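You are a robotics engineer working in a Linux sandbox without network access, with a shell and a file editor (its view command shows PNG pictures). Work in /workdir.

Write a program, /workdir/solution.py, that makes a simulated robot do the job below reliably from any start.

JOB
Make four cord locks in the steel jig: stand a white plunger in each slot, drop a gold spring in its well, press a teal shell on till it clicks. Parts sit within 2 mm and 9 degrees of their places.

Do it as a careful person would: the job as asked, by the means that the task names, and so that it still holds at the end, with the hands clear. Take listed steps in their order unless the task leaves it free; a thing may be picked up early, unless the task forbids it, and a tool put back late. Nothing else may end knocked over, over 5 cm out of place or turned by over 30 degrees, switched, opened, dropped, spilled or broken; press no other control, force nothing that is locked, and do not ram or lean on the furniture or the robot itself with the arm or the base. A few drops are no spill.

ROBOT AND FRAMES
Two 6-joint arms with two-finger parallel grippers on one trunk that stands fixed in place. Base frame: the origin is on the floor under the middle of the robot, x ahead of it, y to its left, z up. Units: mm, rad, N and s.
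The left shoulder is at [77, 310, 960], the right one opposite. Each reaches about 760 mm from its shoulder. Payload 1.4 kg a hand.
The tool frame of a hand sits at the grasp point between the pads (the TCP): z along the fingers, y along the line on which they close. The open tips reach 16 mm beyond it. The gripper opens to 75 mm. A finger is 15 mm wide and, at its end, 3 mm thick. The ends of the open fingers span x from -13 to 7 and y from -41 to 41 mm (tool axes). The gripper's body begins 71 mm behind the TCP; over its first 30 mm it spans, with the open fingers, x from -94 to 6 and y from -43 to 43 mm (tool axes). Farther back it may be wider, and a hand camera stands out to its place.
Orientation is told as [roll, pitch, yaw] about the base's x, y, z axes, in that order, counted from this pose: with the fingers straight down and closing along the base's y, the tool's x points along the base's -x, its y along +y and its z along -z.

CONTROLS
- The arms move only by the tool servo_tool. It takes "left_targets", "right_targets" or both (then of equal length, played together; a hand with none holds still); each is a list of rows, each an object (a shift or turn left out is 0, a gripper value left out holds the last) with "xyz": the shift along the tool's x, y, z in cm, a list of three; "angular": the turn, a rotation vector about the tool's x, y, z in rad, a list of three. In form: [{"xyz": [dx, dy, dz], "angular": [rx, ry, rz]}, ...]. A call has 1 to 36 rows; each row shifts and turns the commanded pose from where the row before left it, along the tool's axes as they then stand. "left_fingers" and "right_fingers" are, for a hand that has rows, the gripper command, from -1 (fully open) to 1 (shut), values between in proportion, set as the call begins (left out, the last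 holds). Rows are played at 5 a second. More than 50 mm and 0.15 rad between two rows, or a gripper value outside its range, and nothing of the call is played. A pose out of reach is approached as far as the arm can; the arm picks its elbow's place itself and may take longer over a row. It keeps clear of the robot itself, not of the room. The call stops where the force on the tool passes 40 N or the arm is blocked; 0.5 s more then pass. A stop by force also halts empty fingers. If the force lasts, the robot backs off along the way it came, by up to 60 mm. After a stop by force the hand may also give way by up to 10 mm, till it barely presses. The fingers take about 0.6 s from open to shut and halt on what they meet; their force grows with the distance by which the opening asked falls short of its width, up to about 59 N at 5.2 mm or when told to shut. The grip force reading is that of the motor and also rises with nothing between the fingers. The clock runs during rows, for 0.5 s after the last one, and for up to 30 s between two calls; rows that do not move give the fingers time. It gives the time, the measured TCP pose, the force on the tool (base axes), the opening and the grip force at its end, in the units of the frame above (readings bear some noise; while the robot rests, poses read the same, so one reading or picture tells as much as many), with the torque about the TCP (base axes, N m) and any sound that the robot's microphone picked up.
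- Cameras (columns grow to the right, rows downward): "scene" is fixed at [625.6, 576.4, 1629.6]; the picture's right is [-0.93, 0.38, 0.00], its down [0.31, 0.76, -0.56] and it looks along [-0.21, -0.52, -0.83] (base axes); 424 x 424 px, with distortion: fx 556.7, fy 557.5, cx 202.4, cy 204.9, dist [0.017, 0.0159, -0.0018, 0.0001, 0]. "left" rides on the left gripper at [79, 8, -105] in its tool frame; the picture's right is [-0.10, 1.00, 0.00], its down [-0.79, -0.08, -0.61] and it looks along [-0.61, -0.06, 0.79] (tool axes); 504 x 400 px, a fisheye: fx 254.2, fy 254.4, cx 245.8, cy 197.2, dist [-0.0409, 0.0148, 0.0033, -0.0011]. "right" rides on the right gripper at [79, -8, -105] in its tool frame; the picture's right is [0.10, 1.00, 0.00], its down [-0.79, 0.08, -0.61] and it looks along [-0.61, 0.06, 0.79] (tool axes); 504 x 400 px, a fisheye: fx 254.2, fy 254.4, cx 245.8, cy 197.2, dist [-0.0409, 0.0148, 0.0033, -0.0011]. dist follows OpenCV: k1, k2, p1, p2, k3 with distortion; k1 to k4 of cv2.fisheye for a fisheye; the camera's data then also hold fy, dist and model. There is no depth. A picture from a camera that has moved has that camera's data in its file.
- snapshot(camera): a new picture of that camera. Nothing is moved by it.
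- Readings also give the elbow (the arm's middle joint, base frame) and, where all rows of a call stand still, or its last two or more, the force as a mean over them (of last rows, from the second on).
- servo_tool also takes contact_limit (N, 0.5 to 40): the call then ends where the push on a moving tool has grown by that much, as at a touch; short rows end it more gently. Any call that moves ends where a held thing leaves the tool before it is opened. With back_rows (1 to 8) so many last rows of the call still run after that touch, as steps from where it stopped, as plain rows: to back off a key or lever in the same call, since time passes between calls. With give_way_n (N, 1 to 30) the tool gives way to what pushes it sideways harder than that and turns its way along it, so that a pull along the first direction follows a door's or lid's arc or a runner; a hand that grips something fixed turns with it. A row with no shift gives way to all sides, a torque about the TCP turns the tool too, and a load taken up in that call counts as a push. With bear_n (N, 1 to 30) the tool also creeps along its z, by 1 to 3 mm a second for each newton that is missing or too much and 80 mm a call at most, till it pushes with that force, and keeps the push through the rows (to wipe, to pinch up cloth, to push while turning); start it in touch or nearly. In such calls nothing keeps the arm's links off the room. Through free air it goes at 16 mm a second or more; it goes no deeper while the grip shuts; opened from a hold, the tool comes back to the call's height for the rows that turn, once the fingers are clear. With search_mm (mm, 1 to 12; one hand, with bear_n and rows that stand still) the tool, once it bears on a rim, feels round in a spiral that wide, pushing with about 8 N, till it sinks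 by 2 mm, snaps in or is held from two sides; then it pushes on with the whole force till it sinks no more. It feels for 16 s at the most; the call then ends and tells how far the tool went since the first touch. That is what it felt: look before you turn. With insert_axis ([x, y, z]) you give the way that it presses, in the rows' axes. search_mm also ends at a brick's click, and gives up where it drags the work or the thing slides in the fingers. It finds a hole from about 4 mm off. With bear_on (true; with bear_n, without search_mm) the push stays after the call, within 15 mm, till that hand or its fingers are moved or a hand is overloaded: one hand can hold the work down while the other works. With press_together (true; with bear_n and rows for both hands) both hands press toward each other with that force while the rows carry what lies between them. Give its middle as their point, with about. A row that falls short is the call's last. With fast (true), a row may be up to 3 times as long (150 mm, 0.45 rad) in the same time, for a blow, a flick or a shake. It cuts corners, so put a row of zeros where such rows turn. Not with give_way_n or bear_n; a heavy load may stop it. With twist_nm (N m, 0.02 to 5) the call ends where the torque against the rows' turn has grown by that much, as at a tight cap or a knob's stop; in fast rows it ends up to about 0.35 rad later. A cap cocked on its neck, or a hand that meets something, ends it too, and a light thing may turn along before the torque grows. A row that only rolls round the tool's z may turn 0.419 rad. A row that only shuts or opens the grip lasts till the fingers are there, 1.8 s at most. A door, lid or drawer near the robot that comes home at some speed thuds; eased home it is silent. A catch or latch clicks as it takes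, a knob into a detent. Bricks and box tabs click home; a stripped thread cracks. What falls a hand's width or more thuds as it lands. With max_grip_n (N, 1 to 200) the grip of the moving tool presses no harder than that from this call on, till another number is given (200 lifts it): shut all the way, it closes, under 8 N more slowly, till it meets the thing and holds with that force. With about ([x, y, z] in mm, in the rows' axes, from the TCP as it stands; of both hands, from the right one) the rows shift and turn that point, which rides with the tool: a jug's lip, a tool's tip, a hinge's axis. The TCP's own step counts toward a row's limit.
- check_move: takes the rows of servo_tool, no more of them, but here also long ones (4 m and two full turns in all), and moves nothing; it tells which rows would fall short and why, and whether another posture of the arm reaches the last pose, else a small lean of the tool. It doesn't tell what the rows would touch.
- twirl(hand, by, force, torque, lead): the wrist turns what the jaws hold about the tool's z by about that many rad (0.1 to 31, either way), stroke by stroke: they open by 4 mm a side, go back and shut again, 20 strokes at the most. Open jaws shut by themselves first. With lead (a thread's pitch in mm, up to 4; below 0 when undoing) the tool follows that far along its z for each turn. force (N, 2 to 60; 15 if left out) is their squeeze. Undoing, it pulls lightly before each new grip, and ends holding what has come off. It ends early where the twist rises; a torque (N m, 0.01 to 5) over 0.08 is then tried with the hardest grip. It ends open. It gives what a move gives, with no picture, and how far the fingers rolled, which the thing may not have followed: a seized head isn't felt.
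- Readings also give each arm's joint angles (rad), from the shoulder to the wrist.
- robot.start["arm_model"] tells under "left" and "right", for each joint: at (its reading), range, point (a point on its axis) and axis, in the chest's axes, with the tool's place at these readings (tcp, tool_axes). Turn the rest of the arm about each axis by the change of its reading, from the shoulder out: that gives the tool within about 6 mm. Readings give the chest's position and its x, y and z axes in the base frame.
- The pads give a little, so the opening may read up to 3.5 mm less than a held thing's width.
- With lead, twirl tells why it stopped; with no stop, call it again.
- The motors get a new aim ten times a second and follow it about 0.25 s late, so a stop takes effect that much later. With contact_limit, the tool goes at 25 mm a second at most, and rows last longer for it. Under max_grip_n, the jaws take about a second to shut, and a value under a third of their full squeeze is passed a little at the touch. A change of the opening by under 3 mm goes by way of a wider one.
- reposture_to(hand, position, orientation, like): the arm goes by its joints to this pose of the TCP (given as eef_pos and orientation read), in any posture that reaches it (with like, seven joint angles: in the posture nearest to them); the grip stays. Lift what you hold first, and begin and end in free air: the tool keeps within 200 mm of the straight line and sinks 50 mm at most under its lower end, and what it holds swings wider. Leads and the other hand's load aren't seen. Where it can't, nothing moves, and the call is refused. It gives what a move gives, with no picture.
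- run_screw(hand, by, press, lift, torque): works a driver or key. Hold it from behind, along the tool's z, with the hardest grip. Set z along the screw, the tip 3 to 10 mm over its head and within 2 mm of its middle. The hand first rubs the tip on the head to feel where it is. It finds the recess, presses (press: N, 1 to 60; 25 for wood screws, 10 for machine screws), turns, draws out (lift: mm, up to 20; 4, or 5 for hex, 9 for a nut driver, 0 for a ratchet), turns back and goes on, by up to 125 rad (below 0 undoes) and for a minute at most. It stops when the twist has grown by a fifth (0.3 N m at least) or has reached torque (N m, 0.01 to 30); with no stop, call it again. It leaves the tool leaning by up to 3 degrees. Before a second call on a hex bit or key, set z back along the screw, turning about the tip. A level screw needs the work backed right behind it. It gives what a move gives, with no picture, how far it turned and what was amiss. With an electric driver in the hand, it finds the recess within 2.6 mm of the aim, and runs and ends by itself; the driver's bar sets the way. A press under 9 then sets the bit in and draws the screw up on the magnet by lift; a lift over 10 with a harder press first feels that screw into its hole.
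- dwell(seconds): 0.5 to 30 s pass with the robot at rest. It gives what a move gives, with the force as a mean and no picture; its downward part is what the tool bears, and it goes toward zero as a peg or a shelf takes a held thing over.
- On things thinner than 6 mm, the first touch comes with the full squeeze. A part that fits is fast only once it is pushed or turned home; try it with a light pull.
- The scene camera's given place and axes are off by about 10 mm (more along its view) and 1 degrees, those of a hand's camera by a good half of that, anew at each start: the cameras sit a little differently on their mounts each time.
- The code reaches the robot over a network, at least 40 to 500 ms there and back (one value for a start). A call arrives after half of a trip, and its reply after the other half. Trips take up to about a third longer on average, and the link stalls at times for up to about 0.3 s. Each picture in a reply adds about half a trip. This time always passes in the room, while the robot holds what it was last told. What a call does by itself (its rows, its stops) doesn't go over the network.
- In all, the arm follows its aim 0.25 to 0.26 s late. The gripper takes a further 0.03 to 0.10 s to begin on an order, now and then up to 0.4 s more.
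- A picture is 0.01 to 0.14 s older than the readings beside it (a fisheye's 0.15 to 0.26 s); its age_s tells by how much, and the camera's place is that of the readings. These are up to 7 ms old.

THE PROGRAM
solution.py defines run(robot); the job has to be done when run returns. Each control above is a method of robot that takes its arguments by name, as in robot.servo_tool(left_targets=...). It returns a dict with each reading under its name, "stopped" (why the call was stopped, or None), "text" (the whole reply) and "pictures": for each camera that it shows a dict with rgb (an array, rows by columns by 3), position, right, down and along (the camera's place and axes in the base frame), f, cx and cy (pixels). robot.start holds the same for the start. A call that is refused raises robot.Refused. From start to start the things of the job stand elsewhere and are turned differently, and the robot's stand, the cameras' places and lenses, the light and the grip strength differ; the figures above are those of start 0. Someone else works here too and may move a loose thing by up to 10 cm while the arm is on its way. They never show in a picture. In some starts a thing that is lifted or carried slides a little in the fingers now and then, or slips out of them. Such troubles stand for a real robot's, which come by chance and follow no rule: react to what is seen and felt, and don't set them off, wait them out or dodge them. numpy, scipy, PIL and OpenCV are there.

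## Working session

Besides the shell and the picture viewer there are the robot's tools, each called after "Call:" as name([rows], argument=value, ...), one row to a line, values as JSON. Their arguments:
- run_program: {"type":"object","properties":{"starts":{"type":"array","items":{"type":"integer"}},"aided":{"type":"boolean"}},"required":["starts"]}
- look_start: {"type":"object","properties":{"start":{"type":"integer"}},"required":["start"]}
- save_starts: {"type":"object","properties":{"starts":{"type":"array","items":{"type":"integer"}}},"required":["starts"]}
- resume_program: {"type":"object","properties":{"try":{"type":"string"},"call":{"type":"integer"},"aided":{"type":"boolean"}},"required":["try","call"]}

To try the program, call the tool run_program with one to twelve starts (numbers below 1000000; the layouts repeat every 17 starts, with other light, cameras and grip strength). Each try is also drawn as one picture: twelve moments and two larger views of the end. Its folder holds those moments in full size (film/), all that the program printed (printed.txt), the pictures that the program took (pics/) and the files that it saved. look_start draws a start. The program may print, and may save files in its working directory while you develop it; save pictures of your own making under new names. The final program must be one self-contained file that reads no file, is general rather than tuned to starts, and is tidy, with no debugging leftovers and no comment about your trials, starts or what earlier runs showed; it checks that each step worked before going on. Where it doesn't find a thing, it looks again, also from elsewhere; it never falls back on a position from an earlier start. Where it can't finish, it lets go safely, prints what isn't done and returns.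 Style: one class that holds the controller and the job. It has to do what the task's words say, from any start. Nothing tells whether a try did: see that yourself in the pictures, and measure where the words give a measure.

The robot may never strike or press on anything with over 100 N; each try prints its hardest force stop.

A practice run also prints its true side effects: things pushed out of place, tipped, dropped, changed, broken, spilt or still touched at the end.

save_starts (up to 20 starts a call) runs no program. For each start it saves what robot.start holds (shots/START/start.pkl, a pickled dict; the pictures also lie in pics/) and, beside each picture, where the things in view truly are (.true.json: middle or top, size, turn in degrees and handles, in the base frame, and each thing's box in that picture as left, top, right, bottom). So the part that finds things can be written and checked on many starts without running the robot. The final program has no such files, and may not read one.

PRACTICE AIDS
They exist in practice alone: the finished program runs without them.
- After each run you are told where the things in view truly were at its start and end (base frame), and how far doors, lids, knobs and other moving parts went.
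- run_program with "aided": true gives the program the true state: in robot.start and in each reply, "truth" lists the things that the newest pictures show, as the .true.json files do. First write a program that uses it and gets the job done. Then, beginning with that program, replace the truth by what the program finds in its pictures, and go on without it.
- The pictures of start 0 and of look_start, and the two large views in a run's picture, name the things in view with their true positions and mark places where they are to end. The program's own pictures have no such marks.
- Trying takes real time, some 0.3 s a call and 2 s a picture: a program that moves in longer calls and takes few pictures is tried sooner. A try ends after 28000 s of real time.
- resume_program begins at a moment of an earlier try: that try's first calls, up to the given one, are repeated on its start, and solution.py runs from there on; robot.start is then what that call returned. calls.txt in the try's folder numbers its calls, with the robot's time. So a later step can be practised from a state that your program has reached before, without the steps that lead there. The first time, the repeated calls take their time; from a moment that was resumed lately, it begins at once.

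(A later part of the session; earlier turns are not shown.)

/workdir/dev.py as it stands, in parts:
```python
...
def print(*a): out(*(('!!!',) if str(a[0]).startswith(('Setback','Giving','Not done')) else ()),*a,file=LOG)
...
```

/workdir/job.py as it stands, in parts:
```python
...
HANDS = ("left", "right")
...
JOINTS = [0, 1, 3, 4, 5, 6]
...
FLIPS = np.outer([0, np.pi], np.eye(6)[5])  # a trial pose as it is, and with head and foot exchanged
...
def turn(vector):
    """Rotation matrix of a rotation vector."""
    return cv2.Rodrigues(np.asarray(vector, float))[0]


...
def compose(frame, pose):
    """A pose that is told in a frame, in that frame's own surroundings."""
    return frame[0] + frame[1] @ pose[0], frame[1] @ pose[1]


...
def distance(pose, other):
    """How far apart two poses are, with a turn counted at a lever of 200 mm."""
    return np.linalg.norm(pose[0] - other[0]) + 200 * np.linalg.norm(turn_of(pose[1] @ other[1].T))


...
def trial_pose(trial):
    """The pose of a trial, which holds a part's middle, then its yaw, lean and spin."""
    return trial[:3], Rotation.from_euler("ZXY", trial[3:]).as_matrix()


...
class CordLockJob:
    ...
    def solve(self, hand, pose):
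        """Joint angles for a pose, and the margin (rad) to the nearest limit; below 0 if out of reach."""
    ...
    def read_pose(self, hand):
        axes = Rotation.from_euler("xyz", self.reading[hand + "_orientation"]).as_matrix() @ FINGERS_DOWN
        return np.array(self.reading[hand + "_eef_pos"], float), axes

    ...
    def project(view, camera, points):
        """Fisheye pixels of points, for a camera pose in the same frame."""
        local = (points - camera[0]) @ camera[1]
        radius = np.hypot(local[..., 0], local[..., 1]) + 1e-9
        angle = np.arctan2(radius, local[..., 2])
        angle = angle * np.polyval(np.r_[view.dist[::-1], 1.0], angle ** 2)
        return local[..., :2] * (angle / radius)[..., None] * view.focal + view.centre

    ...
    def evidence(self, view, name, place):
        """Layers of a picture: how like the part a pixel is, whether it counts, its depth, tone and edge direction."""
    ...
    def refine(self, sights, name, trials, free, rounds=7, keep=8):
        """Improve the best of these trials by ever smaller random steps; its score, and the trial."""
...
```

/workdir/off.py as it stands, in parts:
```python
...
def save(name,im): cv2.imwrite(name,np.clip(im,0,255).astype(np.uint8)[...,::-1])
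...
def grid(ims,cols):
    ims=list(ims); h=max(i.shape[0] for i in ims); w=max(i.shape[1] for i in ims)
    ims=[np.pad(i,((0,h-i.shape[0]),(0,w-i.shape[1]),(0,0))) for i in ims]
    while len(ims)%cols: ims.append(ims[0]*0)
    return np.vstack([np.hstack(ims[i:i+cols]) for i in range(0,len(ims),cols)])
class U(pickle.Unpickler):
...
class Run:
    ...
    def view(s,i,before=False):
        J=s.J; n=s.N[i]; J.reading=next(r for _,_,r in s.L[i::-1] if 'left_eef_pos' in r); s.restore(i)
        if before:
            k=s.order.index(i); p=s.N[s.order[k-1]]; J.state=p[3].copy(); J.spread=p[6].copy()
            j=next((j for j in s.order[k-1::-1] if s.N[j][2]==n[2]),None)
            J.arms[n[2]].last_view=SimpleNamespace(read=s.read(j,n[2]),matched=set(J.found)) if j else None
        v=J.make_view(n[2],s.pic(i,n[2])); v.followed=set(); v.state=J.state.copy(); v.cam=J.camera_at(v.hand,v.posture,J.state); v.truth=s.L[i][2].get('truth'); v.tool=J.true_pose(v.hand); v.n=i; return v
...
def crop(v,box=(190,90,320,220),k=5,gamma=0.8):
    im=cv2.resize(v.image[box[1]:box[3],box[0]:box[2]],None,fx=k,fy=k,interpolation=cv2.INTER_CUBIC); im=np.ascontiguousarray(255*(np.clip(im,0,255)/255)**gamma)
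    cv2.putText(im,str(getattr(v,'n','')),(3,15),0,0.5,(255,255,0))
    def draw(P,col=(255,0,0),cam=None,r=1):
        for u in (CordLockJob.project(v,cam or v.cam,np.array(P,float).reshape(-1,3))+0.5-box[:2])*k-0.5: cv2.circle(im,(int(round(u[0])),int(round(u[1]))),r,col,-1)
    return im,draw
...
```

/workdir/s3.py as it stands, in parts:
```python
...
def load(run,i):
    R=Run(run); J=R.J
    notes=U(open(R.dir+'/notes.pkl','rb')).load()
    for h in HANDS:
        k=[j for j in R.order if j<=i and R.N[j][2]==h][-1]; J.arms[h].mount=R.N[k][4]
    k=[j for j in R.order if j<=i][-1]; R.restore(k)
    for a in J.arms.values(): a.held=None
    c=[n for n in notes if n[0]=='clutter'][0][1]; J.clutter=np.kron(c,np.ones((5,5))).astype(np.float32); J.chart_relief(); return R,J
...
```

```bash
cd /workdir; sed -n '261,308p;396,428p' runs/019_start64/dev.txt | cut -c1-250
```

```text
PLAN spring 3 left end=False tilt=0.17 up=0.17 op=15.0 low=False cost=0.01 slot 2 4.71238898038469 0.8s
    251 l t 368.4 [236.6, 206.1, 838.4] F [1.4, -0.5, -2.0] op 11.5 0.1  
    252 l t 370.1 [236.4, 209.2, 867.6] F [-0.3, 0.6, -0.9] op 11.5 0.1  
    253 l t 372.7 [226.1, 88.1, 868.8] F [-1.2, 1.5, -0.3] op 14.8 0.0  
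  look 254 l spring spr:0.97/1.2 plu:0.99/2.0 0.1s 
    255 l t 375.5 [226.0, 86.8, 800.0] F [-0.2, -0.7, 1.1] op 14.8 0.0  
  look 256 l spring spr:0.98/2.1 plu:0.99/1.9 0.1s 
    257 l t 377.3 [226.3, 84.4, 790.5] F [-0.9, 0.0, 2.2] op 14.8 0.0  
    258 l t 378.7 [225.0, 82.6, 780.7] F [-0.4, 0.4, 1.4] op 14.8 0.0  
    259 l t 379.7 [225.4, 82.9, 780.4] F [-0.1, 1.1, 3.9] op 14.8 0.1  
  look 260 l spring spr:0.98/1.5 plu:0.99/1.6 jig:0.96/1.7 0.1s 
    261 l t 381.5 [224.9, 83.0, 780.4] F [1.1, -0.2, 6.7] op 7.1 1.2  
    262 l t 383.2 [225.5, 83.1, 780.4] F [-0.6, 0.7, 3.4] op 2.3 55.8  
  look 263 l spring spr:0.98/0.5 plu:0.99/1.1 jig:0.97/1.1 0.1s 
    264 l t 385.6 [225.5, 83.9, 792.6] F [0.3, -0.3, -1.6] op 2.3 56.3  
  look 265 l spring spr:0.98/1.2 plu:0.99/1.3 jig:0.97/0.1 0.1s foot [55.47 -0.03  6.4 ] ERR spring [-1.01  0.49  0.4 ] true [231.0, 104.0, 772.0] 110.0 1
    266 l t 387.6 [225.7, 83.7, 817.8] F [0.3, 0.1, -2.9] op 2.3 56.3  
    267 l t 389.3 [225.8, 86.6, 870.2] F [0.4, -1.4, -1.5] op 2.3 55.9  
    268 l t 393.1 [258.2, 310.1, 871.0] F [-0.7, -0.6, -0.9] op 2.3 55.7  
  look 269 l jig jig:0.96/2.5 plu:0.97/1.8 spr:0.95/1.7 0.1s foot [23.54 -1.66 84.03] ERR spring [ 0.12 -0.09 -1.37] true [255.0, 310.0, 854.0] 168.0 1
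    270 l t 395.8 [257.0, 310.3, 819.8] F [-0.5, 1.3, 0.5] op 2.3 56.2  
  look 271 l jig jig:0.96/2.4 plu:0.97/1.4 spr:0.97/0.8 0.1s foot [24.69 -0.55 33.13] ERR spring [ 0.22  0.23 -1.27] true [254.0, 311.0, 803.0] 168.0 1
    272 l t 397.8 [256.2, 308.4, 811.0] F [-0.6, 0.4, 1.2] op 2.3 55.8  
    273 l t 399.1 [256.3, 307.4, 801.1] F [0.4, -0.3, 1.6] op 2.3 55.8  
    274 l t 400.1 [257.0, 307.8, 801.8] F [0.0, -0.1, -0.4] op 2.3 56.2  
    275 l t 401.1 [257.0, 308.8, 802.1] F [1.0, -0.7, -0.8] op 2.3 56.0  
    276 l t 402.2 [256.9, 307.9, 803.6] F [1.1, 0.7, -1.5] op 2.3 55.9  
    277 l t 403.2 [255.7, 308.6, 803.3] F [-0.3, 0.0, -0.1] op 2.3 56.2  
    278 l t 404.3 [255.2, 308.7, 802.4] F [-0.8, -0.3, 0.2] op 2.3 56.0  
    279 l t 405.3 [255.2, 308.7, 802.4] F [-0.8, -1.1, 1.6] op 2.3 56.0  
  look 280 l jig jig:0.97/2.6 spr:0.97/1.5 plu:0.97/0.7 0.1s foot [22.2   0.69 16.08] ERR spring [-0.4  -0.13 -1.32] true [253.0, 309.0, 786.0] 168.0 0
    281 l t 406.9 [255.9, 308.8, 802.7] F [0.5, -0.7, -1.6] op 2.3 56.2  
    282 l t 407.9 [256.8, 308.9, 802.9] F [-2.0, -0.4, 0.0] op 2.3 55.9  
    283 l t 409.0 [256.9, 309.0, 802.9] F [-1.2, -0.8, 0.0] op 2.3 56.0  
    284 l t 410.0 [256.9, 309.0, 802.9] F [-0.6, -0.4, 0.0] op 2.3 55.7  
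    285 l t 411.1 [256.3, 309.2, 802.8] F [2.0, 0.1, -0.5] op 2.3 55.8  
  look 286 l jig jig:0.96/1.9 spr:0.97/1.2 plu:0.97/0.5 0.1s foot [22.59  0.03 16.11] ERR spring [ 0.27  0.24 -1.29] true [253.0, 309.0, 786.0] 168.0 0
    287 l t 412.8 [255.7, 310.5, 802.2] F [0.2, -1.7, 1.5] op 2.3 55.7  
    288 l t 413.9 [255.3, 310.7, 800.7] F [0.6, -0.8, 0.5] op 2.3 56.1  
    289 l t 414.9 [254.5, 310.9, 798.1] F [0.4, -0.4, 1.2] op 2.3 55.7  
    290 l t 415.9 [253.5, 311.0, 796.9] F [-0.5, -0.6, 8.4] op 2.3 56.3  
    291 l t 418.5 [248.3, 311.1, 794.4] F [-3.4, 0.2, 5.0] op 2.3 55.5  
  look 292 l jig jig:0.97/1.8 spr:0.97/0.9 plu:0.95/0.5 0.1s foot [24.12  8.79  8.25] ERR spring [ 0.13  0.34 -1.16] true [245.0, 312.0, 778.0] 168.0 2
    293 l t 420.8 [253.3, 311.8, 794.6] F [-0.5, -0.8, 1.1] op 11.9 0.0  
    294 l t 422.8 [254.4, 310.7, 815.7] F [0.4, 0.2, -1.8] op 11.9 0.1  
  look 295 l jig jig:0.98/1.4 spr:0.97/1.0 plu:0.97/0.8 0.1s [('spring', [243.0, 313.0, 763.0], -11.0, 90)]
SEEN spring 295 0.11 [0.1] [252.2 309.4 770. ] ang [80. -3.  5.] tilt 6 TRUE [([245.0, 312.0, 778.0], 168.0, 2), ([252.0, 311.0, 781.0], 168.0, 1)]
!!! Setback: no spring is seen at slot 3.
PLAN spring 2 left end=False tilt=0.17 up=0.17 op=15.0 low=False cost=0.14 slot 2 4.71238898038469 0.5s
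    368 l t 549.5 [244.6, 303.7, 864.9] F [-0.6, 0.9, -1.1] op 69.7 0.1  
    369 l t 550.6 [245.1, 302.8, 868.5] F [-0.5, 0.9, -1.6] op 69.7 0.0  
    370 l t 557.6 [237.4, 50.8, 870.2] F [1.4, 0.3, 0.2] op 14.7 0.1  
  look 371 l spring spr:0.98/2.3 plu:0.98/1.2 she:0.88/1.5 0.1s 
    372 l t 560.3 [237.2, 49.4, 800.2] F [-1.4, 0.0, 1.4] op 14.7 0.1  
  look 373 l spring spr:0.89/1.7 plu:0.99/1.9 0.1s 
    374 l t 562.1 [237.7, 48.1, 792.7] F [-0.1, 0.4, 1.5] op 14.7 0.1  
    375 l t 563.5 [236.6, 48.8, 781.6] F [-0.4, 0.5, 1.4] op 14.7 0.0  
  look 376 l spring spr:0.88/1.9 plu:0.99/1.3 0.1s 
    377 l t 565.1 [236.0, 48.5, 781.2] F [-1.4, 2.6, 1.9] op 7.5 0.4  
    378 l t 566.5 [235.5, 48.6, 781.1] F [0.1, 1.1, 2.1] op 2.5 56.5  
  look 379 l spring spr:0.98/1.5 plu:0.99/1.3 0.1s 
    380 l t 568.9 [235.6, 48.5, 793.4] F [0.8, -1.0, -1.1] op 2.5 55.6  
  look 381 l spring spr:0.98/1.4 plu:0.99/1.5 0.1s foot [18.33  0.12  6.24] ERR spring [-0.33 -0.3   0.24] true [243.0, 69.0, 772.0] 170.0 1
    382 l t 570.8 [233.9, 48.4, 817.3] F [0.8, -0.2, -1.5] op 2.5 56.0  
    383 l t 572.4 [234.5, 48.1, 871.2] F [0.4, 0.1, -1.9] op 2.5 55.5  
    384 l t 576.1 [258.1, 308.1, 869.5] F [1.7, 1.3, 0.6] op 2.5 56.3  
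  look 385 l jig jig:0.96/1.7 plu:0.97/1.3 spr:0.95/1.5 0.1s foot [22.26 -3.16 81.49] ERR spring [ 0.43 -0.62 -1.91] true [256.0, 309.0, 852.0] -132.0 1
    386 l t 579.0 [256.9, 310.0, 821.2] F [0.1, 0.3, 1.3] op 2.5 56.4  
  look 387 l jig jig:0.97/1.6 plu:0.97/0.9 spr:0.97/1.0 0.1s foot [23.52 -1.89 33.71] ERR spring [ 0.34 -0.15 -1.69] true [255.0, 310.0, 804.0] -131.0 1
    388 l t 581.0 [255.4, 309.6, 811.3] F [-0.4, -0.7, 2.0] op 2.5 55.5  
    389 l t 582.2 [255.2, 309.5, 803.5] F [0.2, 0.2, 1.2] op 2.5 56.1  
  look 390 l jig jig:0.96/1.5 spr:0.97/0.9 plu:0.97/0.7 0.1s foot [23.05 -0.41 16.21] ERR spring [ 0.84 -0.25 -1.19] true [253.0, 310.0, 786.0] -131.0 1
    391 l t 583.9 [254.6, 309.6, 801.7] F [0.3, -0.7, 0.8] op 2.5 56.0  
    392 l t 584.9 [255.1, 308.8, 799.7] F [0.3, -0.1, 0.6] op 2.5 55.5  
    393 l t 585.9 [257.6, 309.0, 798.0] F [0.0, -0.4, 5.2] op 2.5 56.2  
    394 l t 588.5 [262.0, 307.3, 796.1] F [-0.5, -0.1, 4.1] op 2.5 55.7  
  look 395 l jig jig:0.96/2.0 spr:0.97/1.1 plu:0.97/0.9 0.1s foot [23.17 -8.66  8.7 ] ERR spring [ 0.64  0.21 -1.7 ] true [261.0, 308.0, 779.0] -132.0 1
    396 l t 592.1 [263.1, 307.1, 796.5] F [0.2, -0.1, 0.1] op 11.7 0.1  
    397 l t 594.1 [254.5, 308.5, 817.2] F [0.4, -0.2, -0.7] op 11.7 0.1  
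  look 398 l jig jig:0.96/1.8 spr:0.97/1.2 plu:0.97/0.5 0.1s [('spring', [244.0, 317.0, 763.0], -3.0, 90)]
SEEN spring 398 0.71 [0.1] [258.4 310.8 771.9] ang [80.  5.  2.] tilt 5 TRUE [([261.0, 308.0, 779.0], -132.0, 1), ([256.0, 310.0, 781.0], -131.0, 0)]
```

```bash
cd /workdir; cat off.py o3.py s2.py s3.py; python3 s2.py 019 | head -150
```

```text
import pickle, json, glob, copy, sys, numpy as np, cv2, time
from types import SimpleNamespace
import job
from job import *
np.set_printoptions(suppress=True,linewidth=200,precision=2)
def save(name,im): cv2.imwrite(name,np.clip(im,0,255).astype(np.uint8)[...,::-1])
def mk(st): return CordLockJob(SimpleNamespace(start=st))
def grid(ims,cols):
    ims=list(ims); h=max(i.shape[0] for i in ims); w=max(i.shape[1] for i in ims)
    ims=[np.pad(i,((0,h-i.shape[0]),(0,w-i.shape[1]),(0,0))) for i in ims]
    while len(ims)%cols: ims.append(ims[0]*0)
    return np.vstack([np.hstack(ims[i:i+cols]) for i in range(0,len(ims),cols)])
class U(pickle.Unpickler):
    def find_class(s,m,n): return getattr(job,n) if m.startswith('<') else super().find_class(m,n)
class Run:
    def __init__(s,name):
        s.dir=sorted(glob.glob(f'runs/{name}')+glob.glob(f'runs/{name}_*'))[0]; s.L=pickle.load(open(s.dir+'/log.pkl','rb')); s.N={}; s.order=[]
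        for n in U(open(s.dir+'/notes.pkl','rb')).load():
            if n[0]=='look': s.N[n[1]]=n; s.order.append(n[1])
        s.J=mk(s.L[0][2]); s.snaps=[i for i,l in enumerate(s.L) if l[0]=='snapshot']
        s.files=sorted((f for f in glob.glob(s.dir+'/pics/*.png') if int(f.split('/')[-1].split('_')[0])),key=lambda f:int(f.split('/')[-1].split('_')[0]))
        if len(s.files)!=len(s.snaps): print('pics',len(s.files),'snaps',len(s.snaps))
    def pic(s,i,cam):
        p=dict(s.L[i][2]['pictures'][cam])
        if 'rgb' not in p: p['rgb']=cv2.imread(s.files[s.snaps.index(i)])[...,::-1]
        return p
    def restore(s,i):
        J=s.J; n=s.N[i]; J.state=n[3].copy(); J.spread=n[6].copy(); a=J.arms[n[2]]; a.mount=n[4]; a.command=n[5]
        J.stages,J.stock,a.held,J.found=copy.deepcopy(n[7][:4])
    def view(s,i,before=False):
        J=s.J; n=s.N[i]; J.reading=next(r for _,_,r in s.L[i::-1] if 'left_eef_pos' in r); s.restore(i)
        if before:
            k=s.order.index(i); p=s.N[s.order[k-1]]; J.state=p[3].copy(); J.spread=p[6].copy()
            j=next((j for j in s.order[k-1::-1] if s.N[j][2]==n[2]),None)
            J.arms[n[2]].last_view=SimpleNamespace(read=s.read(j,n[2]),matched=set(J.found)) if j else None
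        v=J.make_view(n[2],s.pic(i,n[2])); v.followed=set(); v.state=J.state.copy(); v.cam=J.camera_at(v.hand,v.posture,J.state); v.truth=s.L[i][2].get('truth'); v.tool=J.true_pose(v.hand); v.n=i; return v
    def read(s,i,hand):
        J=s.J; old=J.reading; J.reading=next(r for _,_,r in s.L[i::-1] if 'left_eef_pos' in r); p=J.read_pose(hand); J.reading=old; return p
def crop(v,box=(190,90,320,220),k=5,gamma=0.8):
    im=cv2.resize(v.image[box[1]:box[3],box[0]:box[2]],None,fx=k,fy=k,interpolation=cv2.INTER_CUBIC); im=np.ascontiguousarray(255*(np.clip(im,0,255)/255)**gamma)
    cv2.putText(im,str(getattr(v,'n','')),(3,15),0,0.5,(255,255,0))
    def draw(P,col=(255,0,0),cam=None,r=1):
        for u in (CordLockJob.project(v,cam or v.cam,np.array(P,float).reshape(-1,3))+0.5-box[:2])*k-0.5: cv2.circle(im,(int(round(u[0])),int(round(u[1]))),r,col,-1)
    return im,draw
def boxpts(L,W,H,step=1.5):
    o=outline(L+4,W+4,step)[0]*[L/(L+4),W/(W+4),1]; c=np.array([(a*L/2,b*W/2,z) for a in (-1,1) for b in (-1,1) for z in np.arange(0,H,step)])
    return np.vstack([o,o+H*UP,c])
def overlay(R,i,box=(100,0,400,260),k=2,v=None):
    J=R.J; v=v or R.view(i); v.cam=J.camera_at(v.hand,v.posture,J.state); im,d=crop(v,box,k)
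    for n in J.found:
        cam=J.camera_on(v,n,J.state); e=J.visible_edges(v,n,cam).model
        if len(e[0])<5: continue
        m,ac,st=J.find_edges(v,cam,e,3); d(e[0],cam=cam)
        for u in (m[st>2.5]+0.5-box[:2])*k-0.5: cv2.circle(im,(int(round(u[0])),int(round(u[1]))),1,(0,255,0),-1)
    a=J.arms[v.hand]
    if a.held: p=compose(J.true_pose(v.hand),a.held.pose); d(p[0]+boxpts(*PARTS[a.held.name][:3],2)@p[1].T,(0,0,255))
    return im
from off import *
R=Run(sys.argv[1]); save('pics/m.png',grid([overlay(R,int(i),(40,0,460,300),1.5) for i in sys.argv[2:]],2))
import sys,glob,re
for d in sorted(sum([glob.glob(f'runs/{a}*') for a in sys.argv[1:]],[])):
    cur=None;out=[]
    for l in open(d+'/dev.txt'):
        if l.startswith('PLAN'): cur=[' '.join(l.split()[1:6]),[]]; out.append(cur)
        m=re.search(r'look (\d+) . jig .*foot \[(.*?)\] ERR \w+ \[(.*?)\]',l)
        if m and cur: cur[1].append((int(m[1]),[round(float(x),1) for x in m[3].split()]))
    for a,e in out:
        if len(e)>2: print(d[5:],a,len(e),e[2])
from off import *
def load(run,i):
    R=Run(run); J=R.J
    notes=U(open(R.dir+'/notes.pkl','rb')).load()
    for h in HANDS:
        k=[j for j in R.order if j<=i and R.N[j][2]==h][-1]; J.arms[h].mount=R.N[k][4]
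    k=[j for j in R.order if j<=i][-1]; R.restore(k)
    for a in J.arms.values(): a.held=None
    c=[n for n in notes if n[0]=='clutter'][0][1]; J.clutter=np.kron(c,np.ones((5,5))).astype(np.float32); J.chart_relief(); return R,J
def why(J,hand,pose,opening):
    points = pose[0] + gripper_shape(opening) @ pose[1].T
    read=J.read_for(hand,pose); a,m=J.solve(hand,read); a2,m2=J.solve(hand,raised(read,30))
    return f'ov {J.overlap(pose,opening):.1f} m {m:.2f} {m2:.2f} ang {a.round(2)} clut {np.any(J.charted(J.clutter, points) > points[:, 2] - J.state[TABLE_STATE] + 1)}'
if __name__=='__main__':
    R,J=load('017_start17',943); J.stages=[3,2,2,2]; J.stock['shell']=[0,1,2]; print(J.state[44:])
    print([[round(x,2) for x in l] for l in J.arms['right'].limits])
    for p in range(3):
        part=SimpleNamespace(name='shell',pocket=p); g=J.grips('shell',J.pose_of(part)); print(p,J.pose_of(part)[0],[(x.hand[0],x.endwise,x.tilt,round(x.cost,1),x.direct) for x in g])
    for s in (1,2,3):
        print('slot',s,[(h[0],e,t,round(c,1)) for h in HANDS for e in (0,1) for t in TILTS[4:] for c in [J.stance('shell',h,e,t,s)[0]] if c<99])
    for t in TILTS[4:]:
        for a in (0,1,2,3):
          pose=grip_pose(J.seat('shell',2,11),J.yaw('shell')+a*np.pi/2,t)
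          if J.solve('right',pose)[1]>-0.2: print(t,a,why(J,'right',pose,46 if a%2 else 22))
    R,J=load('017_start31',990); print(J.state[44:])
    for s in range(4):
        print('slot',s,J.seat('jig',s),[(h[0],e,t,round(c,1)) for h in HANDS for e in (0,1) for t in TILTS[4:] for c in [J.stance('plunger',h,e,t,s)[0]] if c<99])
    for t in (0.76,0.84,0.93,1.0):
        for a in (2,3):
          pose=grip_pose(J.seat('jig',0,8.5),J.yaw('jig')+a*np.pi/2,t); print(t,a,why(J,'right',pose,15))
019_start51 plunger None right end=True tilt=0.44 30 (92, [2.9, -0.6, -0.4])
019_start51 plunger None right end=True tilt=0.44 15 (314, [4.0, -1.5, -0.7])
019_start51 plunger None right end=True tilt=0.53 32 (448, [3.1, -1.3, -0.7])
019_start51 plunger 2 left end=True tilt=0.84 4 (633, [2.1, 0.7, -2.2])
019_start51 spring 3 left end=False tilt=0.84 6 (673, [0.3, 0.6, -0.1])
019_start51 spring 1 right end=False tilt=0.84 4 (729, [1.7, -0.7, -0.5])
019_start51 spring 2 left end=False tilt=0.76 8 (761, [0.0, 0.3, -0.9])
019_start51 spring 0 right end=False tilt=0.76 3 (818, [0.9, -1.3, -0.7])
019_start51 shell 0 right end=True tilt=0.68 4 (853, [-0.3, -1.0, -0.7])
019_start51 shell 1 right end=True tilt=0.53 5 (898, [-0.2, -1.6, -1.0])
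019_start51 shell 2 right end=True tilt=0.53 4 (960, [0.5, -1.5, -1.4])
019_start51 shell 3 right end=True tilt=0.44 3 (1011, [1.1, -0.9, -2.3])
019_start52 plunger 2 left end=False tilt=0.17 6 (41, [0.7, 0.8, 0.8])
019_start52 plunger 3 left end=False tilt=0.17 4 (84, [-0.9, 0.2, 0.2])
019_start52 plunger 1 left end=False tilt=0.17 4 (119, [-0.9, -0.4, 0.9])
019_start52 plunger 0 left end=False tilt=0.17 6 (161, [-0.4, -0.4, 0.3])
019_start52 spring 1 left end=False tilt=0.17 4 (212, [0.3, 0.0, -0.2])
019_start52 spring 0 left end=False tilt=0.17 5 (247, [-0.7, -0.2, -1.2])
019_start52 spring 3 right end=False tilt=0.17 4 (289, [0.2, -0.7, -0.2])
019_start52 spring 2 right end=False tilt=0.17 4 (322, [-0.0, -0.6, -0.9])
019_start52 shell 3 right end=False tilt=0.44 3 (355, [0.3, -1.0, 0.2])
019_start52 shell 2 right end=False tilt=0.26 5 (395, [-0.3, -0.5, -1.1])
019_start52 shell 1 right end=False tilt=0.17 3 (449, [0.6, -0.8, 0.3])
019_start52 shell 0 right end=False tilt=0.17 3 (489, [0.3, -1.1, 0.1])
019_start53 plunger 1 right end=False tilt=0.26 4 (46, [0.1, -1.2, -0.4])
019_start53 plunger 0 left end=False tilt=0.17 4 (81, [0.1, -0.0, -1.5])
019_start53 plunger 3 left end=False tilt=0.17 4 (126, [0.1, -0.3, -0.6])
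019_start53 plunger 2 left end=False tilt=0.17 4 (160, [0.7, -0.0, -0.3])
019_start53 spring 0 left end=False tilt=0.17 4 (195, [-0.2, 0.2, -0.8])
019_start53 spring 3 right end=False tilt=0.17 4 (229, [-0.9, -0.9, -1.1])
019_start53 spring 1 left end=False tilt=0.17 5 (266, [0.2, -0.4, -0.5])
019_start53 spring 2 right end=False tilt=0.17 4 (308, [-0.4, -0.6, -0.5])
019_start53 shell 1 right end=False tilt=0.26 3 (343, [0.3, -1.0, -0.6])
019_start53 shell 3 right end=False tilt=0.17 4 (381, [0.4, -1.0, 0.2])
019_start53 shell 0 right end=False tilt=0.17 6 (426, [0.0, -0.6, -0.2])
019_start54 plunger 1 left end=False tilt=0.17 4 (40, [0.1, 0.8, -1.9])
019_start54 plunger 0 left end=False tilt=0.17 4 (75, [-0.4, 0.4, -0.1])
019_start54 plunger 3 left end=False tilt=0.17 4 (113, [-0.6, -0.0, -0.5])
019_start54 plunger 2 left end=False tilt=0.17 4 (156, [0.1, 0.6, 0.6])
019_start54 spring 3 left end=False tilt=0.17 4 (192, [-1.2, -0.6, 0.1])
019_start54 spring 1 right end=False tilt=0.17 4 (232, [0.4, 0.0, -0.8])
019_start54 spring 0 right end=False tilt=0.17 4 (275, [0.6, -0.6, -0.7])
019_start54 spring 2 left end=False tilt=0.17 4 (315, [-0.6, 0.0, -0.1])
019_start54 shell 3 right end=False tilt=0.26 3 (353, [-0.4, 0.4, 0.7])
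019_start54 shell 2 right end=False tilt=0.17 3 (394, [0.2, -0.2, 0.7])
019_start54 shell 0 right end=False tilt=0.17 3 (432, [0.3, 0.0, -0.7])
019_start54 shell 1 right end=False tilt=0.17 5 (471, [0.6, -0.2, -0.0])
019_start57 plunger None right end=False tilt=0.44 4 (101, [0.1, 0.2, -3.9])
019_start57 plunger 1 right end=False tilt=0.84 5 (142, [0.6, -0.1, -0.4])
019_start57 plunger 0 left end=False tilt=0.84 5 (190, [0.3, 0.7, -1.0])
019_start57 plunger 3 left end=False tilt=0.61 5 (233, [0.7, 0.7, -0.5])
019_start57 plunger None left end=False tilt=0.61 6 (304, [-1.3, 0.3, -1.9])
019_start57 spring 3 right end=False tilt=0.61 6 (358, [1.9, -0.1, 1.8])
019_start57 spring None right end=False tilt=0.35 4 (422, [-1.0, -0.3, -1.1])
019_start57 spring 2 right end=False tilt=0.68 4 (459, [0.2, -0.1, -0.8])
019_start57 spring 0 right end=False tilt=0.44 6 (498, [0.7, 0.6, -1.1])
019_start57 spring 1 right end=False tilt=0.17 4 (542, [0.5, 0.2, -0.2])
019_start57 shell 1 right end=False tilt=0.61 4 (580, [0.0, 0.7, -1.4])
019_start57 shell 2 right end=True tilt=0.44 3 (623, [-0.2, 0.2, 0.3])
019_start57 shell 0 right end=True tilt=0.35 3 (673, [-0.9, 0.4, 0.4])
019_start57 shell 3 right end=False tilt=0.44 4 (722, [0.3, -0.4, 0.0])
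019_start61 plunger 3 left end=False tilt=0.17 4 (40, [0.4, 0.8, -0.9])
019_start61 plunger 2 left end=False tilt=0.17 4 (75, [0.2, 0.0, -0.6])
019_start61 plunger 0 left end=False tilt=0.17 4 (115, [0.8, 0.0, -0.5])
019_start61 plunger 1 right end=False tilt=0.26 6 (167, [0.1, 0.3, -3.2])
019_start61 spring 0 right end=False tilt=0.17 4 (209, [-1.0, 0.3, -0.1])
019_start61 spring 1 right end=False tilt=0.17 4 (243, [0.5, 0.1, -1.2])
019_start61 spring 3 left end=False tilt=0.17 6 (279, [0.4, 0.2, -0.6])
019_start61 spring 2 right end=False tilt=0.17 4 (322, [0.7, 0.4, -0.4])
019_start61 shell 1 right end=False tilt=0.17 4 (358, [-0.1, 0.5, -1.6])
019_start61 shell 0 right end=False tilt=0.17 5 (404, [0.2, 0.1, -0.9])
019_start61 shell 3 right end=False tilt=0.17 4 (448, [-0.3, 0.1, -0.6])
019_start61 shell 2 right end=False tilt=0.17 3 (494, [0.2, 0.4, -0.3])
019_start64 plunger 1 left end=False tilt=0.17 4 (42, [0.1, 0.5, 0.5])
019_start64 plunger 3 left end=False tilt=0.17 4 (78, [-0.8, 0.3, 0.1])
019_start64 plunger 0 left end=False tilt=0.17 5 (123, [-1.1, 0.6, -0.5])
019_start64 plunger 2 left end=False tilt=0.17 4 (164, [-0.9, 0.5, -0.6])
019_start64 spring 0 left end=False tilt=0.17 4 (205, [0.2, -0.1, -0.9])
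019_start64 spring 1 left end=False tilt=0.17 4 (240, [0.3, -0.0, -1.1])
019_start64 spring 3 left end=False tilt=0.17 5 (280, [-0.4, -0.1, -1.3])
019_start64 spring 2 left end=False tilt=0.17 4 (390, [0.8, -0.2, -1.2])
019_start64 shell 0 left end=False tilt=0.35 3 (430, [0.3, 0.2, 0.4])
019_start64 shell 1 left end=False tilt=0.35 3 (478, [0.4, 0.3, -0.8])
019_start64 shell 2 left end=False tilt=0.17 5 (521, [-0.1, -0.4, 0.3])
019_start65 plunger None right end=False tilt=0.44 6 (101, [-0.0, -1.0, -1.3])
019_start65 plunger 3 right end=False tilt=0.84 4 (154, [0.1, -1.6, -0.1])
019_start65 plunger 0 right end=True tilt=0.61 4 (196, [-0.8, -0.1, -1.0])
019_start65 plunger 1 right end=False tilt=0.68 6 (236, [0.5, -0.3, -1.4])
019_start65 spring 3 right end=False tilt=0.76 6 (291, [0.2, -0.9, -0.1])
019_start65 spring 2 right end=False tilt=0.61 6 (342, [-1.2, -1.2, -0.6])
019_start65 spring 1 right end=False tilt=0.44 4 (391, [0.1, -0.8, -0.8])
019_start65 spring 0 right end=False tilt=0.26 6 (432, [-0.4, -0.5, -0.1])
019_start65 shell None right end=False tilt=0.76 4 (521, [0.7, -1.1, -0.1])
019_start65 shell None right end=False tilt=0.61 3 (611, [1.7, -1.2, -1.0])
019_start65 shell 3 right end=False tilt=0.44 5 (656, [-0.0, -0.3, 0.4])
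019_start65 shell 1 right end=False tilt=0.26 5 (711, [-0.7, -0.7, -1.3])
019_start66 plunger 2 left end=False tilt=0.17 4 (41, [-1.2, -0.8, 0.7])
019_start66 plunger 0 left end=False tilt=0.17 4 (76, [-0.4, -0.9, -0.4])
019_start66 plunger 3 left end=False tilt=0.17 4 (109, [-0.2, -0.3, -0.2])
019_start66 plunger 1 left end=False tilt=0.17 4 (147, [-0.7, -0.1, 0.8])
019_start66 spring 1 left end=False tilt=0.17 4 (182, [-0.2, -0.2, -2.4])
019_start66 spring 3 left end=False tilt=0.17 6 (222, [-0.1, -0.1, -1.0])
019_start66 spring 0 left end=False tilt=0.17 4 (268, [0.8, -0.5, -0.4])
019_start66 spring 2 left end=False tilt=0.17 4 (301, [-0.2, -0.7, -0.2])
019_start66 shell 0 left end=False tilt=0.35 4 (340, [-0.8, -0.7, -0.5])
019_start66 shell 1 left end=False tilt=0.26 7 (395, [-1.9, -1.0, -2.9])
019_start66 shell 2 left end=False tilt=0.17 3 (460, [1.1, -0.5, -0.5])
019_start66 shell 3 left end=False tilt=0.17 3 (506, [-0.5, -0.0, -0.5])
019_start72 plunger 1 left end=False tilt=0.17 4 (40, [0.0, -0.5, 0.2])
019_start72 plunger 0 left end=False tilt=0.17 4 (73, [-0.8, -0.6, -0.5])
019_start72 plunger 2 left end=False tilt=0.17 4 (108, [-0.0, -0.4, -0.8])
019_start72 plunger 3 left end=False tilt=0.17 4 (141, [-1.0, -0.5, 0.0])
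019_start72 spring 0 left end=False tilt=0.17 4 (174, [1.1, -0.3, 0.2])
019_start72 spring 1 left end=False tilt=0.17 4 (212, [0.3, -0.6, -0.4])
019_start72 spring 3 left end=False tilt=0.17 4 (248, [0.2, 0.0, -0.6])
019_start72 spring 2 left end=False tilt=0.17 4 (281, [-0.8, -0.3, 0.0])
019_start72 shell 0 right end=False tilt=0.26 4 (320, [0.0, 0.1, 0.5])
019_start72 shell 1 left end=False tilt=0.26 3 (377, [0.6, 0.1, 0.7])
019_start72 shell 2 left end=False tilt=0.17 3 (418, [0.8, -0.3, -0.2])
019_start72 shell 3 left end=False tilt=0.17 3 (456, [0.5, 0.1, -0.1])
```

```bash
cd /workdir; cat > s8.py <<'EOF'
from off import *
def cmds(R):
    J=R.J; out={}
    cmd={}
    J.reading=R.L[0][2]
    for h in HANDS: cmd[h]=J.read_pose(h)
    for i,(n,k,r) in enumerate(R.L):
        if n!='servo_tool': continue
        h='left' if 'left_targets' in k else 'right'
        for row in k[h+'_targets']: cmd[h]=compose(cmd[h],(np.array(row['xyz'])*10,turn(row.get('angular',[0,0,0]))))
        J.reading=r; rd=J.read_pose(h)
        if r['stopped'] or distance(cmd[h],rd)>35: cmd[h]=rd
        out[i]=(h,cmd[h],rd,np.array(r[h+'_contact_force']),np.array(r[h+'_joint angles'])[JOINTS],J.solve(h,cmd[h])[0],J.solve(h,rd)[0])
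    return out
if __name__=='__main__':
    R=Run(sys.argv[1]); C=cmds(R)
    for i in range(int(sys.argv[2]),int(sys.argv[3])):
        if i in C:
            h,c,r,F,q,qc,qr=C[i]; print(i,c[0].round(1),r[0].round(1),(c[0]-r[0]).round(1),F,((qc-qr)*1000).round(),(q*1000).round())
        else: print(i,'look')
EOF
python3 s8.py 019_start64 268 293; python3 s8.py 019_start64 384 396
```

```text
268 [257.3 308.5 871.8] [258.2 310.1 871. ] [-0.9 -1.6  0.8] [-0.7 -0.6 -0.9] [ 4. -6.  1.  5. -1. 11.] [ -51. -244. 2468.  698. 1508. -250.]
269 look
270 [256.8 309.4 819.7] [257.  310.3 819.8] [-0.2 -0.9 -0.1] [-0.5  1.3  0.5] [11. -3.  4. -4. 11. 15.] [ -47. -112. 2602.  433. 1513. -248.]
271 look
272 [256.  307.3 809.9] [256.2 308.4 811. ] [-0.2 -1.1 -1.1] [-0.6  0.4  1.2] [  5.  -1.   7. -11.   2.   9.] [ -33.  -84. 2623.  386. 1520. -241.]
273 [256.  307.2 801.7] [256.3 307.4 801.1] [-0.3 -0.2  0.6] [ 0.4 -0.3  1.6] [ 3. -7.  4. -0.  4.  8.] [ -28.  -45. 2641.  328. 1520. -236.]
274 [255.9 307.8 802.9] [257.  307.8 801.8] [-1.1 -0.   1.1] [ 0.  -0.1 -0.4] [  1. -12.   5.   3.   2.   5.] [ -30.  -45. 2639.  332. 1520. -237.]
275 [255.4 308.1 803.6] [257.  308.8 802.1] [-1.6 -0.7  1.5] [ 1.  -0.7 -0.8] [  3. -16.   6.   6.   1.   4.] [ -35.  -47. 2639.  333. 1520. -237.]
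276 [254.8 307.7 804.2] [256.9 307.9 803.6] [-2.1 -0.2  0.6] [ 1.1  0.7 -1.5] [  1. -12.   8.   2.   2.   5.] [ -30.  -56. 2639.  339. 1520. -237.]
277 [254.4 308.  803.6] [255.7 308.6 803.3] [-1.3 -0.6  0.3] [-0.3  0.  -0.1] [ 4. -8.  6.  1.  1.  3.] [ -33.  -58. 2642.  339. 1520. -237.]
278 [254.7 307.7 803.3] [255.2 308.7 802.4] [-0.5 -1.   0.9] [-0.8 -0.3  0.2] [ 5. -9.  3.  2.  1.  5.] [ -35.  -54. 2642.  335. 1520. -237.]
279 [255.5 307.4 803.6] [255.2 308.7 802.4] [ 0.3 -1.3  1.2] [-0.8 -1.1  1.6] [ 7. -7. -0.  3.  2.  6.] [ -35.  -54. 2642.  335. 1520. -237.]
280 look
281 [256.  307.9 803.9] [255.9 308.8 802.7] [ 0.1 -0.9  1.2] [ 0.5 -0.7 -1.6] [ 6. -7. -0.  4.  3.  7.] [ -35.  -52. 2639.  337. 1520. -237.]
282 [256.1 308.3 804. ] [256.8 308.9 802.9] [-0.7 -0.6  1.1] [-2.  -0.4  0. ] [  4. -10.   3.   4.   3.   6.] [ -37.  -51. 2637.  337. 1520. -237.]
283 [255.6 308.7 804. ] [256.9 309.  802.9] [-1.3 -0.3  1.1] [-1.2 -0.8  0. ] [  3. -12.   5.   4.   3.   4.] [ -37.  -51. 2637.  337. 1520. -237.]
284 [255.  308.9 804. ] [256.9 309.  802.9] [-1.9 -0.1  1.1] [-0.6 -0.4  0. ] [  1. -14.   7.   5.   2.   3.] [ -37.  -51. 2637.  337. 1520. -237.]
285 [254.4 309.2 804. ] [256.3 309.2 802.8] [-1.9  0.   1.2] [ 2.   0.1 -0.5] [  1. -15.   7.   5.   2.   3.] [ -37.  -52. 2639.  337. 1520. -237.]
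286 look
287 [254.4 309.2 802. ] [255.7 310.5 802.2] [-1.3 -1.3 -0.2] [ 0.2 -1.7  1.5] [ 8. -8.  9. -5.  4.  9.] [ -42.  -51. 2641.  333. 1520. -243.]
288 [254.4 309.2 800. ] [255.3 310.7 800.7] [-0.9 -1.5 -0.7] [ 0.6 -0.8  0.5] [ 9. -4.  8. -8.  4. 10.] [ -44.  -45. 2644.  326. 1520. -243.]
289 [254.4 309.2 798. ] [254.5 310.9 798.1] [-0.1 -1.7 -0.1] [ 0.4 -0.4  1.2] [10. -5.  6. -7.  4. 11.] [ -45.  -37. 2651.  312. 1520. -244.]
290 [254.4 309.2 796. ] [253.5 311.  796.9] [ 0.9 -1.8 -0.9] [-0.5 -0.6  8.4] [ 11.  -1.   7. -15.   4.  10.] [ -47.  -31. 2653.  311. 1518. -244.]
291 [254.4 309.2 795. ] [248.3 311.1 794.4] [ 6.1 -1.9  0.6] [-3.4  0.2  5. ] [  7.  -3.   0. -24.  -3.   9.] [ -42.  -26. 2662.  312. 1525. -244.]
292 look
384 [255.4 308.  871.7] [258.1 308.1 869.5] [-2.7 -0.1  2.2] [1.7 1.3 0.6] [ -1. -13.   0.  15.   1.   8.] [ -37. -246. 2477.  688. 1511. -243.]
385 look
386 [255.4 309.2 820.7] [256.9 310.  821.2] [-1.5 -0.8 -0.5] [0.1 0.3 1.3] [10. -2.  4.  0. 11. 10.] [ -47. -122. 2604.  436. 1511. -246.]
387 look
388 [253.6 308.7 810.3] [255.4 309.6 811.3] [-1.8 -0.9 -1. ] [-0.4 -0.7  2. ] [10. -3.  8. -5. 10. 13.] [ -44.  -94. 2632.  380. 1511. -246.]
389 [253.4 308.6 802.6] [255.2 309.5 803.5] [-1.8 -0.9 -0.9] [0.2 0.2 1.2] [10. -3.  8. -5. 10. 13.] [ -44.  -65. 2648.  335. 1511. -246.]
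390 look
391 [253.4 308.6 800.6] [254.6 309.6 801.7] [-1.2 -1.  -1.1] [ 0.3 -0.7  0.8] [10.  0.  6. -6. 10. 14.] [ -45.  -59. 2651.  326. 1511. -246.]
392 [253.4 308.6 798.6] [255.1 308.8 799.7] [-1.7 -0.2 -1.1] [ 0.3 -0.1  0.6] [ 6. -1.  8. -6. 10. 11.] [ -42.  -49. 2653.  314. 1511. -244.]
393 [253.4 308.6 796.6] [257.6 309.  798. ] [-4.2 -0.4 -1.4] [ 0.  -0.4  5.2] [ 8.  0.  7.  4. 11. 11.] [ -44.  -44. 2658.  293. 1510. -246.]
394 [253.4 308.6 795.6] [262.  307.3 796.1] [-8.6  1.3 -0.5] [-0.5 -0.1  4.1] [-7. -4.  4. 30.  1.  1.] [ -28.  -33. 2662.  260. 1520. -236.]
395 look
```

```bash
cd /workdir; cat > s9.py <<'EOF'
from off import *
R=Run(sys.argv[1]); J=R.J
notes=U(open(R.dir+'/notes.pkl','rb')).load()
ims=[]
for n in [n for n in notes if n[0]=='inspect'][int(sys.argv[2]):int(sys.argv[3])]:
    _,name,slots,place,radius,ids,sc,t=n
    views=[R.view(i) for i in ids]; sights=[J.evidence(v,name,place) for v in views]
    f=[J.refine(sights,name,t+flip[None],[1.5,1.5,1.5,0.15,0.15,0.25]) for flip in FLIPS]
    print(ids,round(sc,2),[round(x[0],3) for x in f],'head',trial_pose(t)[1][:,2].round(2), t[:3].round())
    for s in sights:
        u=J.project(s.view,s.camera,t[:3]).astype(int); b=np.array([u[0]-35,u[1]-30,u[0]+35,u[1]+30]).clip(0)
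        im,d=crop(s.view,b,4); c,a=trial_pose(t); d([c+a[:,2]*z for z in (14,16,18,20)],cam=s.camera,r=2); ims.append(im)
    while len(ims)%4: ims.append(ims[-1]*0)
save('pics/m.png',grid(ims,4))
EOF
python3 s9.py 019_start53 0 12; python3 s9.py 019_start53 6 11
```

```text
[474, 478, 482, 486] 1.66 [np.float64(1.661), np.float64(1.521)] head [ 0.94  0.34 -0.1 ] [ 432. -193.  763.]
[520, 524, 528, 532] 1.53 [np.float64(1.531), np.float64(1.469)] head [ 0.12 -0.98 -0.17] [279. 161. 746.]
[555, 559, 563, 567] 1.55 [np.float64(1.547), np.float64(1.469)] head [ 0.09 -0.98 -0.19] [279. 161. 746.]
[620, 624, 628, 632] 1.64 [np.float64(1.644), np.float64(1.558)] head [ 0.76 -0.64 -0.1 ] [ 341. -109.  745.]
[666, 670, 674, 678] 1.62 [np.float64(1.624), np.float64(1.578)] head [ 0.86 -0.48 -0.17] [ 369. -131.  745.]
[714, 718, 722, 726] 1.49 [np.float64(1.492), np.float64(1.449)] head [-0.18 -0.98 -0.05] [450. 108. 744.]
[763, 767, 771, 775] 1.62 [np.float64(1.622), np.float64(1.592)] head [ 0.89 -0.43 -0.18] [349. -98. 745.]
[811, 815, 819, 823] 1.6 [np.float64(1.603), np.float64(1.521)] head [ 0.97  0.24 -0.1 ] [349. -98. 745.]
[859, 863, 867, 871] 1.63 [np.float64(1.632), np.float64(1.585)] head [ 0.9  -0.4  -0.19] [ 342. -108.  745.]
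[909, 913, 917, 921] 1.58 [np.float64(1.582), np.float64(1.471)] head [ 0.56  0.81 -0.15] [309. 242. 745.]
[956, 960, 964, 968] 1.04 [np.float64(1.035), np.float64(0.632)] head [ 0.3  -0.02 -0.96] [290. 158. 753.]
[763, 767, 771, 775] 1.62 [np.float64(1.622), np.float64(1.592)] head [ 0.89 -0.43 -0.18] [349. -98. 745.]
[811, 815, 819, 823] 1.6 [np.float64(1.603), np.float64(1.521)] head [ 0.97  0.24 -0.1 ] [349. -98. 745.]
[859, 863, 867, 871] 1.63 [np.float64(1.632), np.float64(1.585)] head [ 0.9  -0.4  -0.19] [ 342. -108.  745.]
[909, 913, 917, 921] 1.58 [np.float64(1.582), np.float64(1.471)] head [ 0.56  0.81 -0.15] [309. 242. 745.]
[956, 960, 964, 968] 1.04 [np.float64(1.035), np.float64(0.632)] head [ 0.3  -0.02 -0.96] [290. 158. 753.]
```

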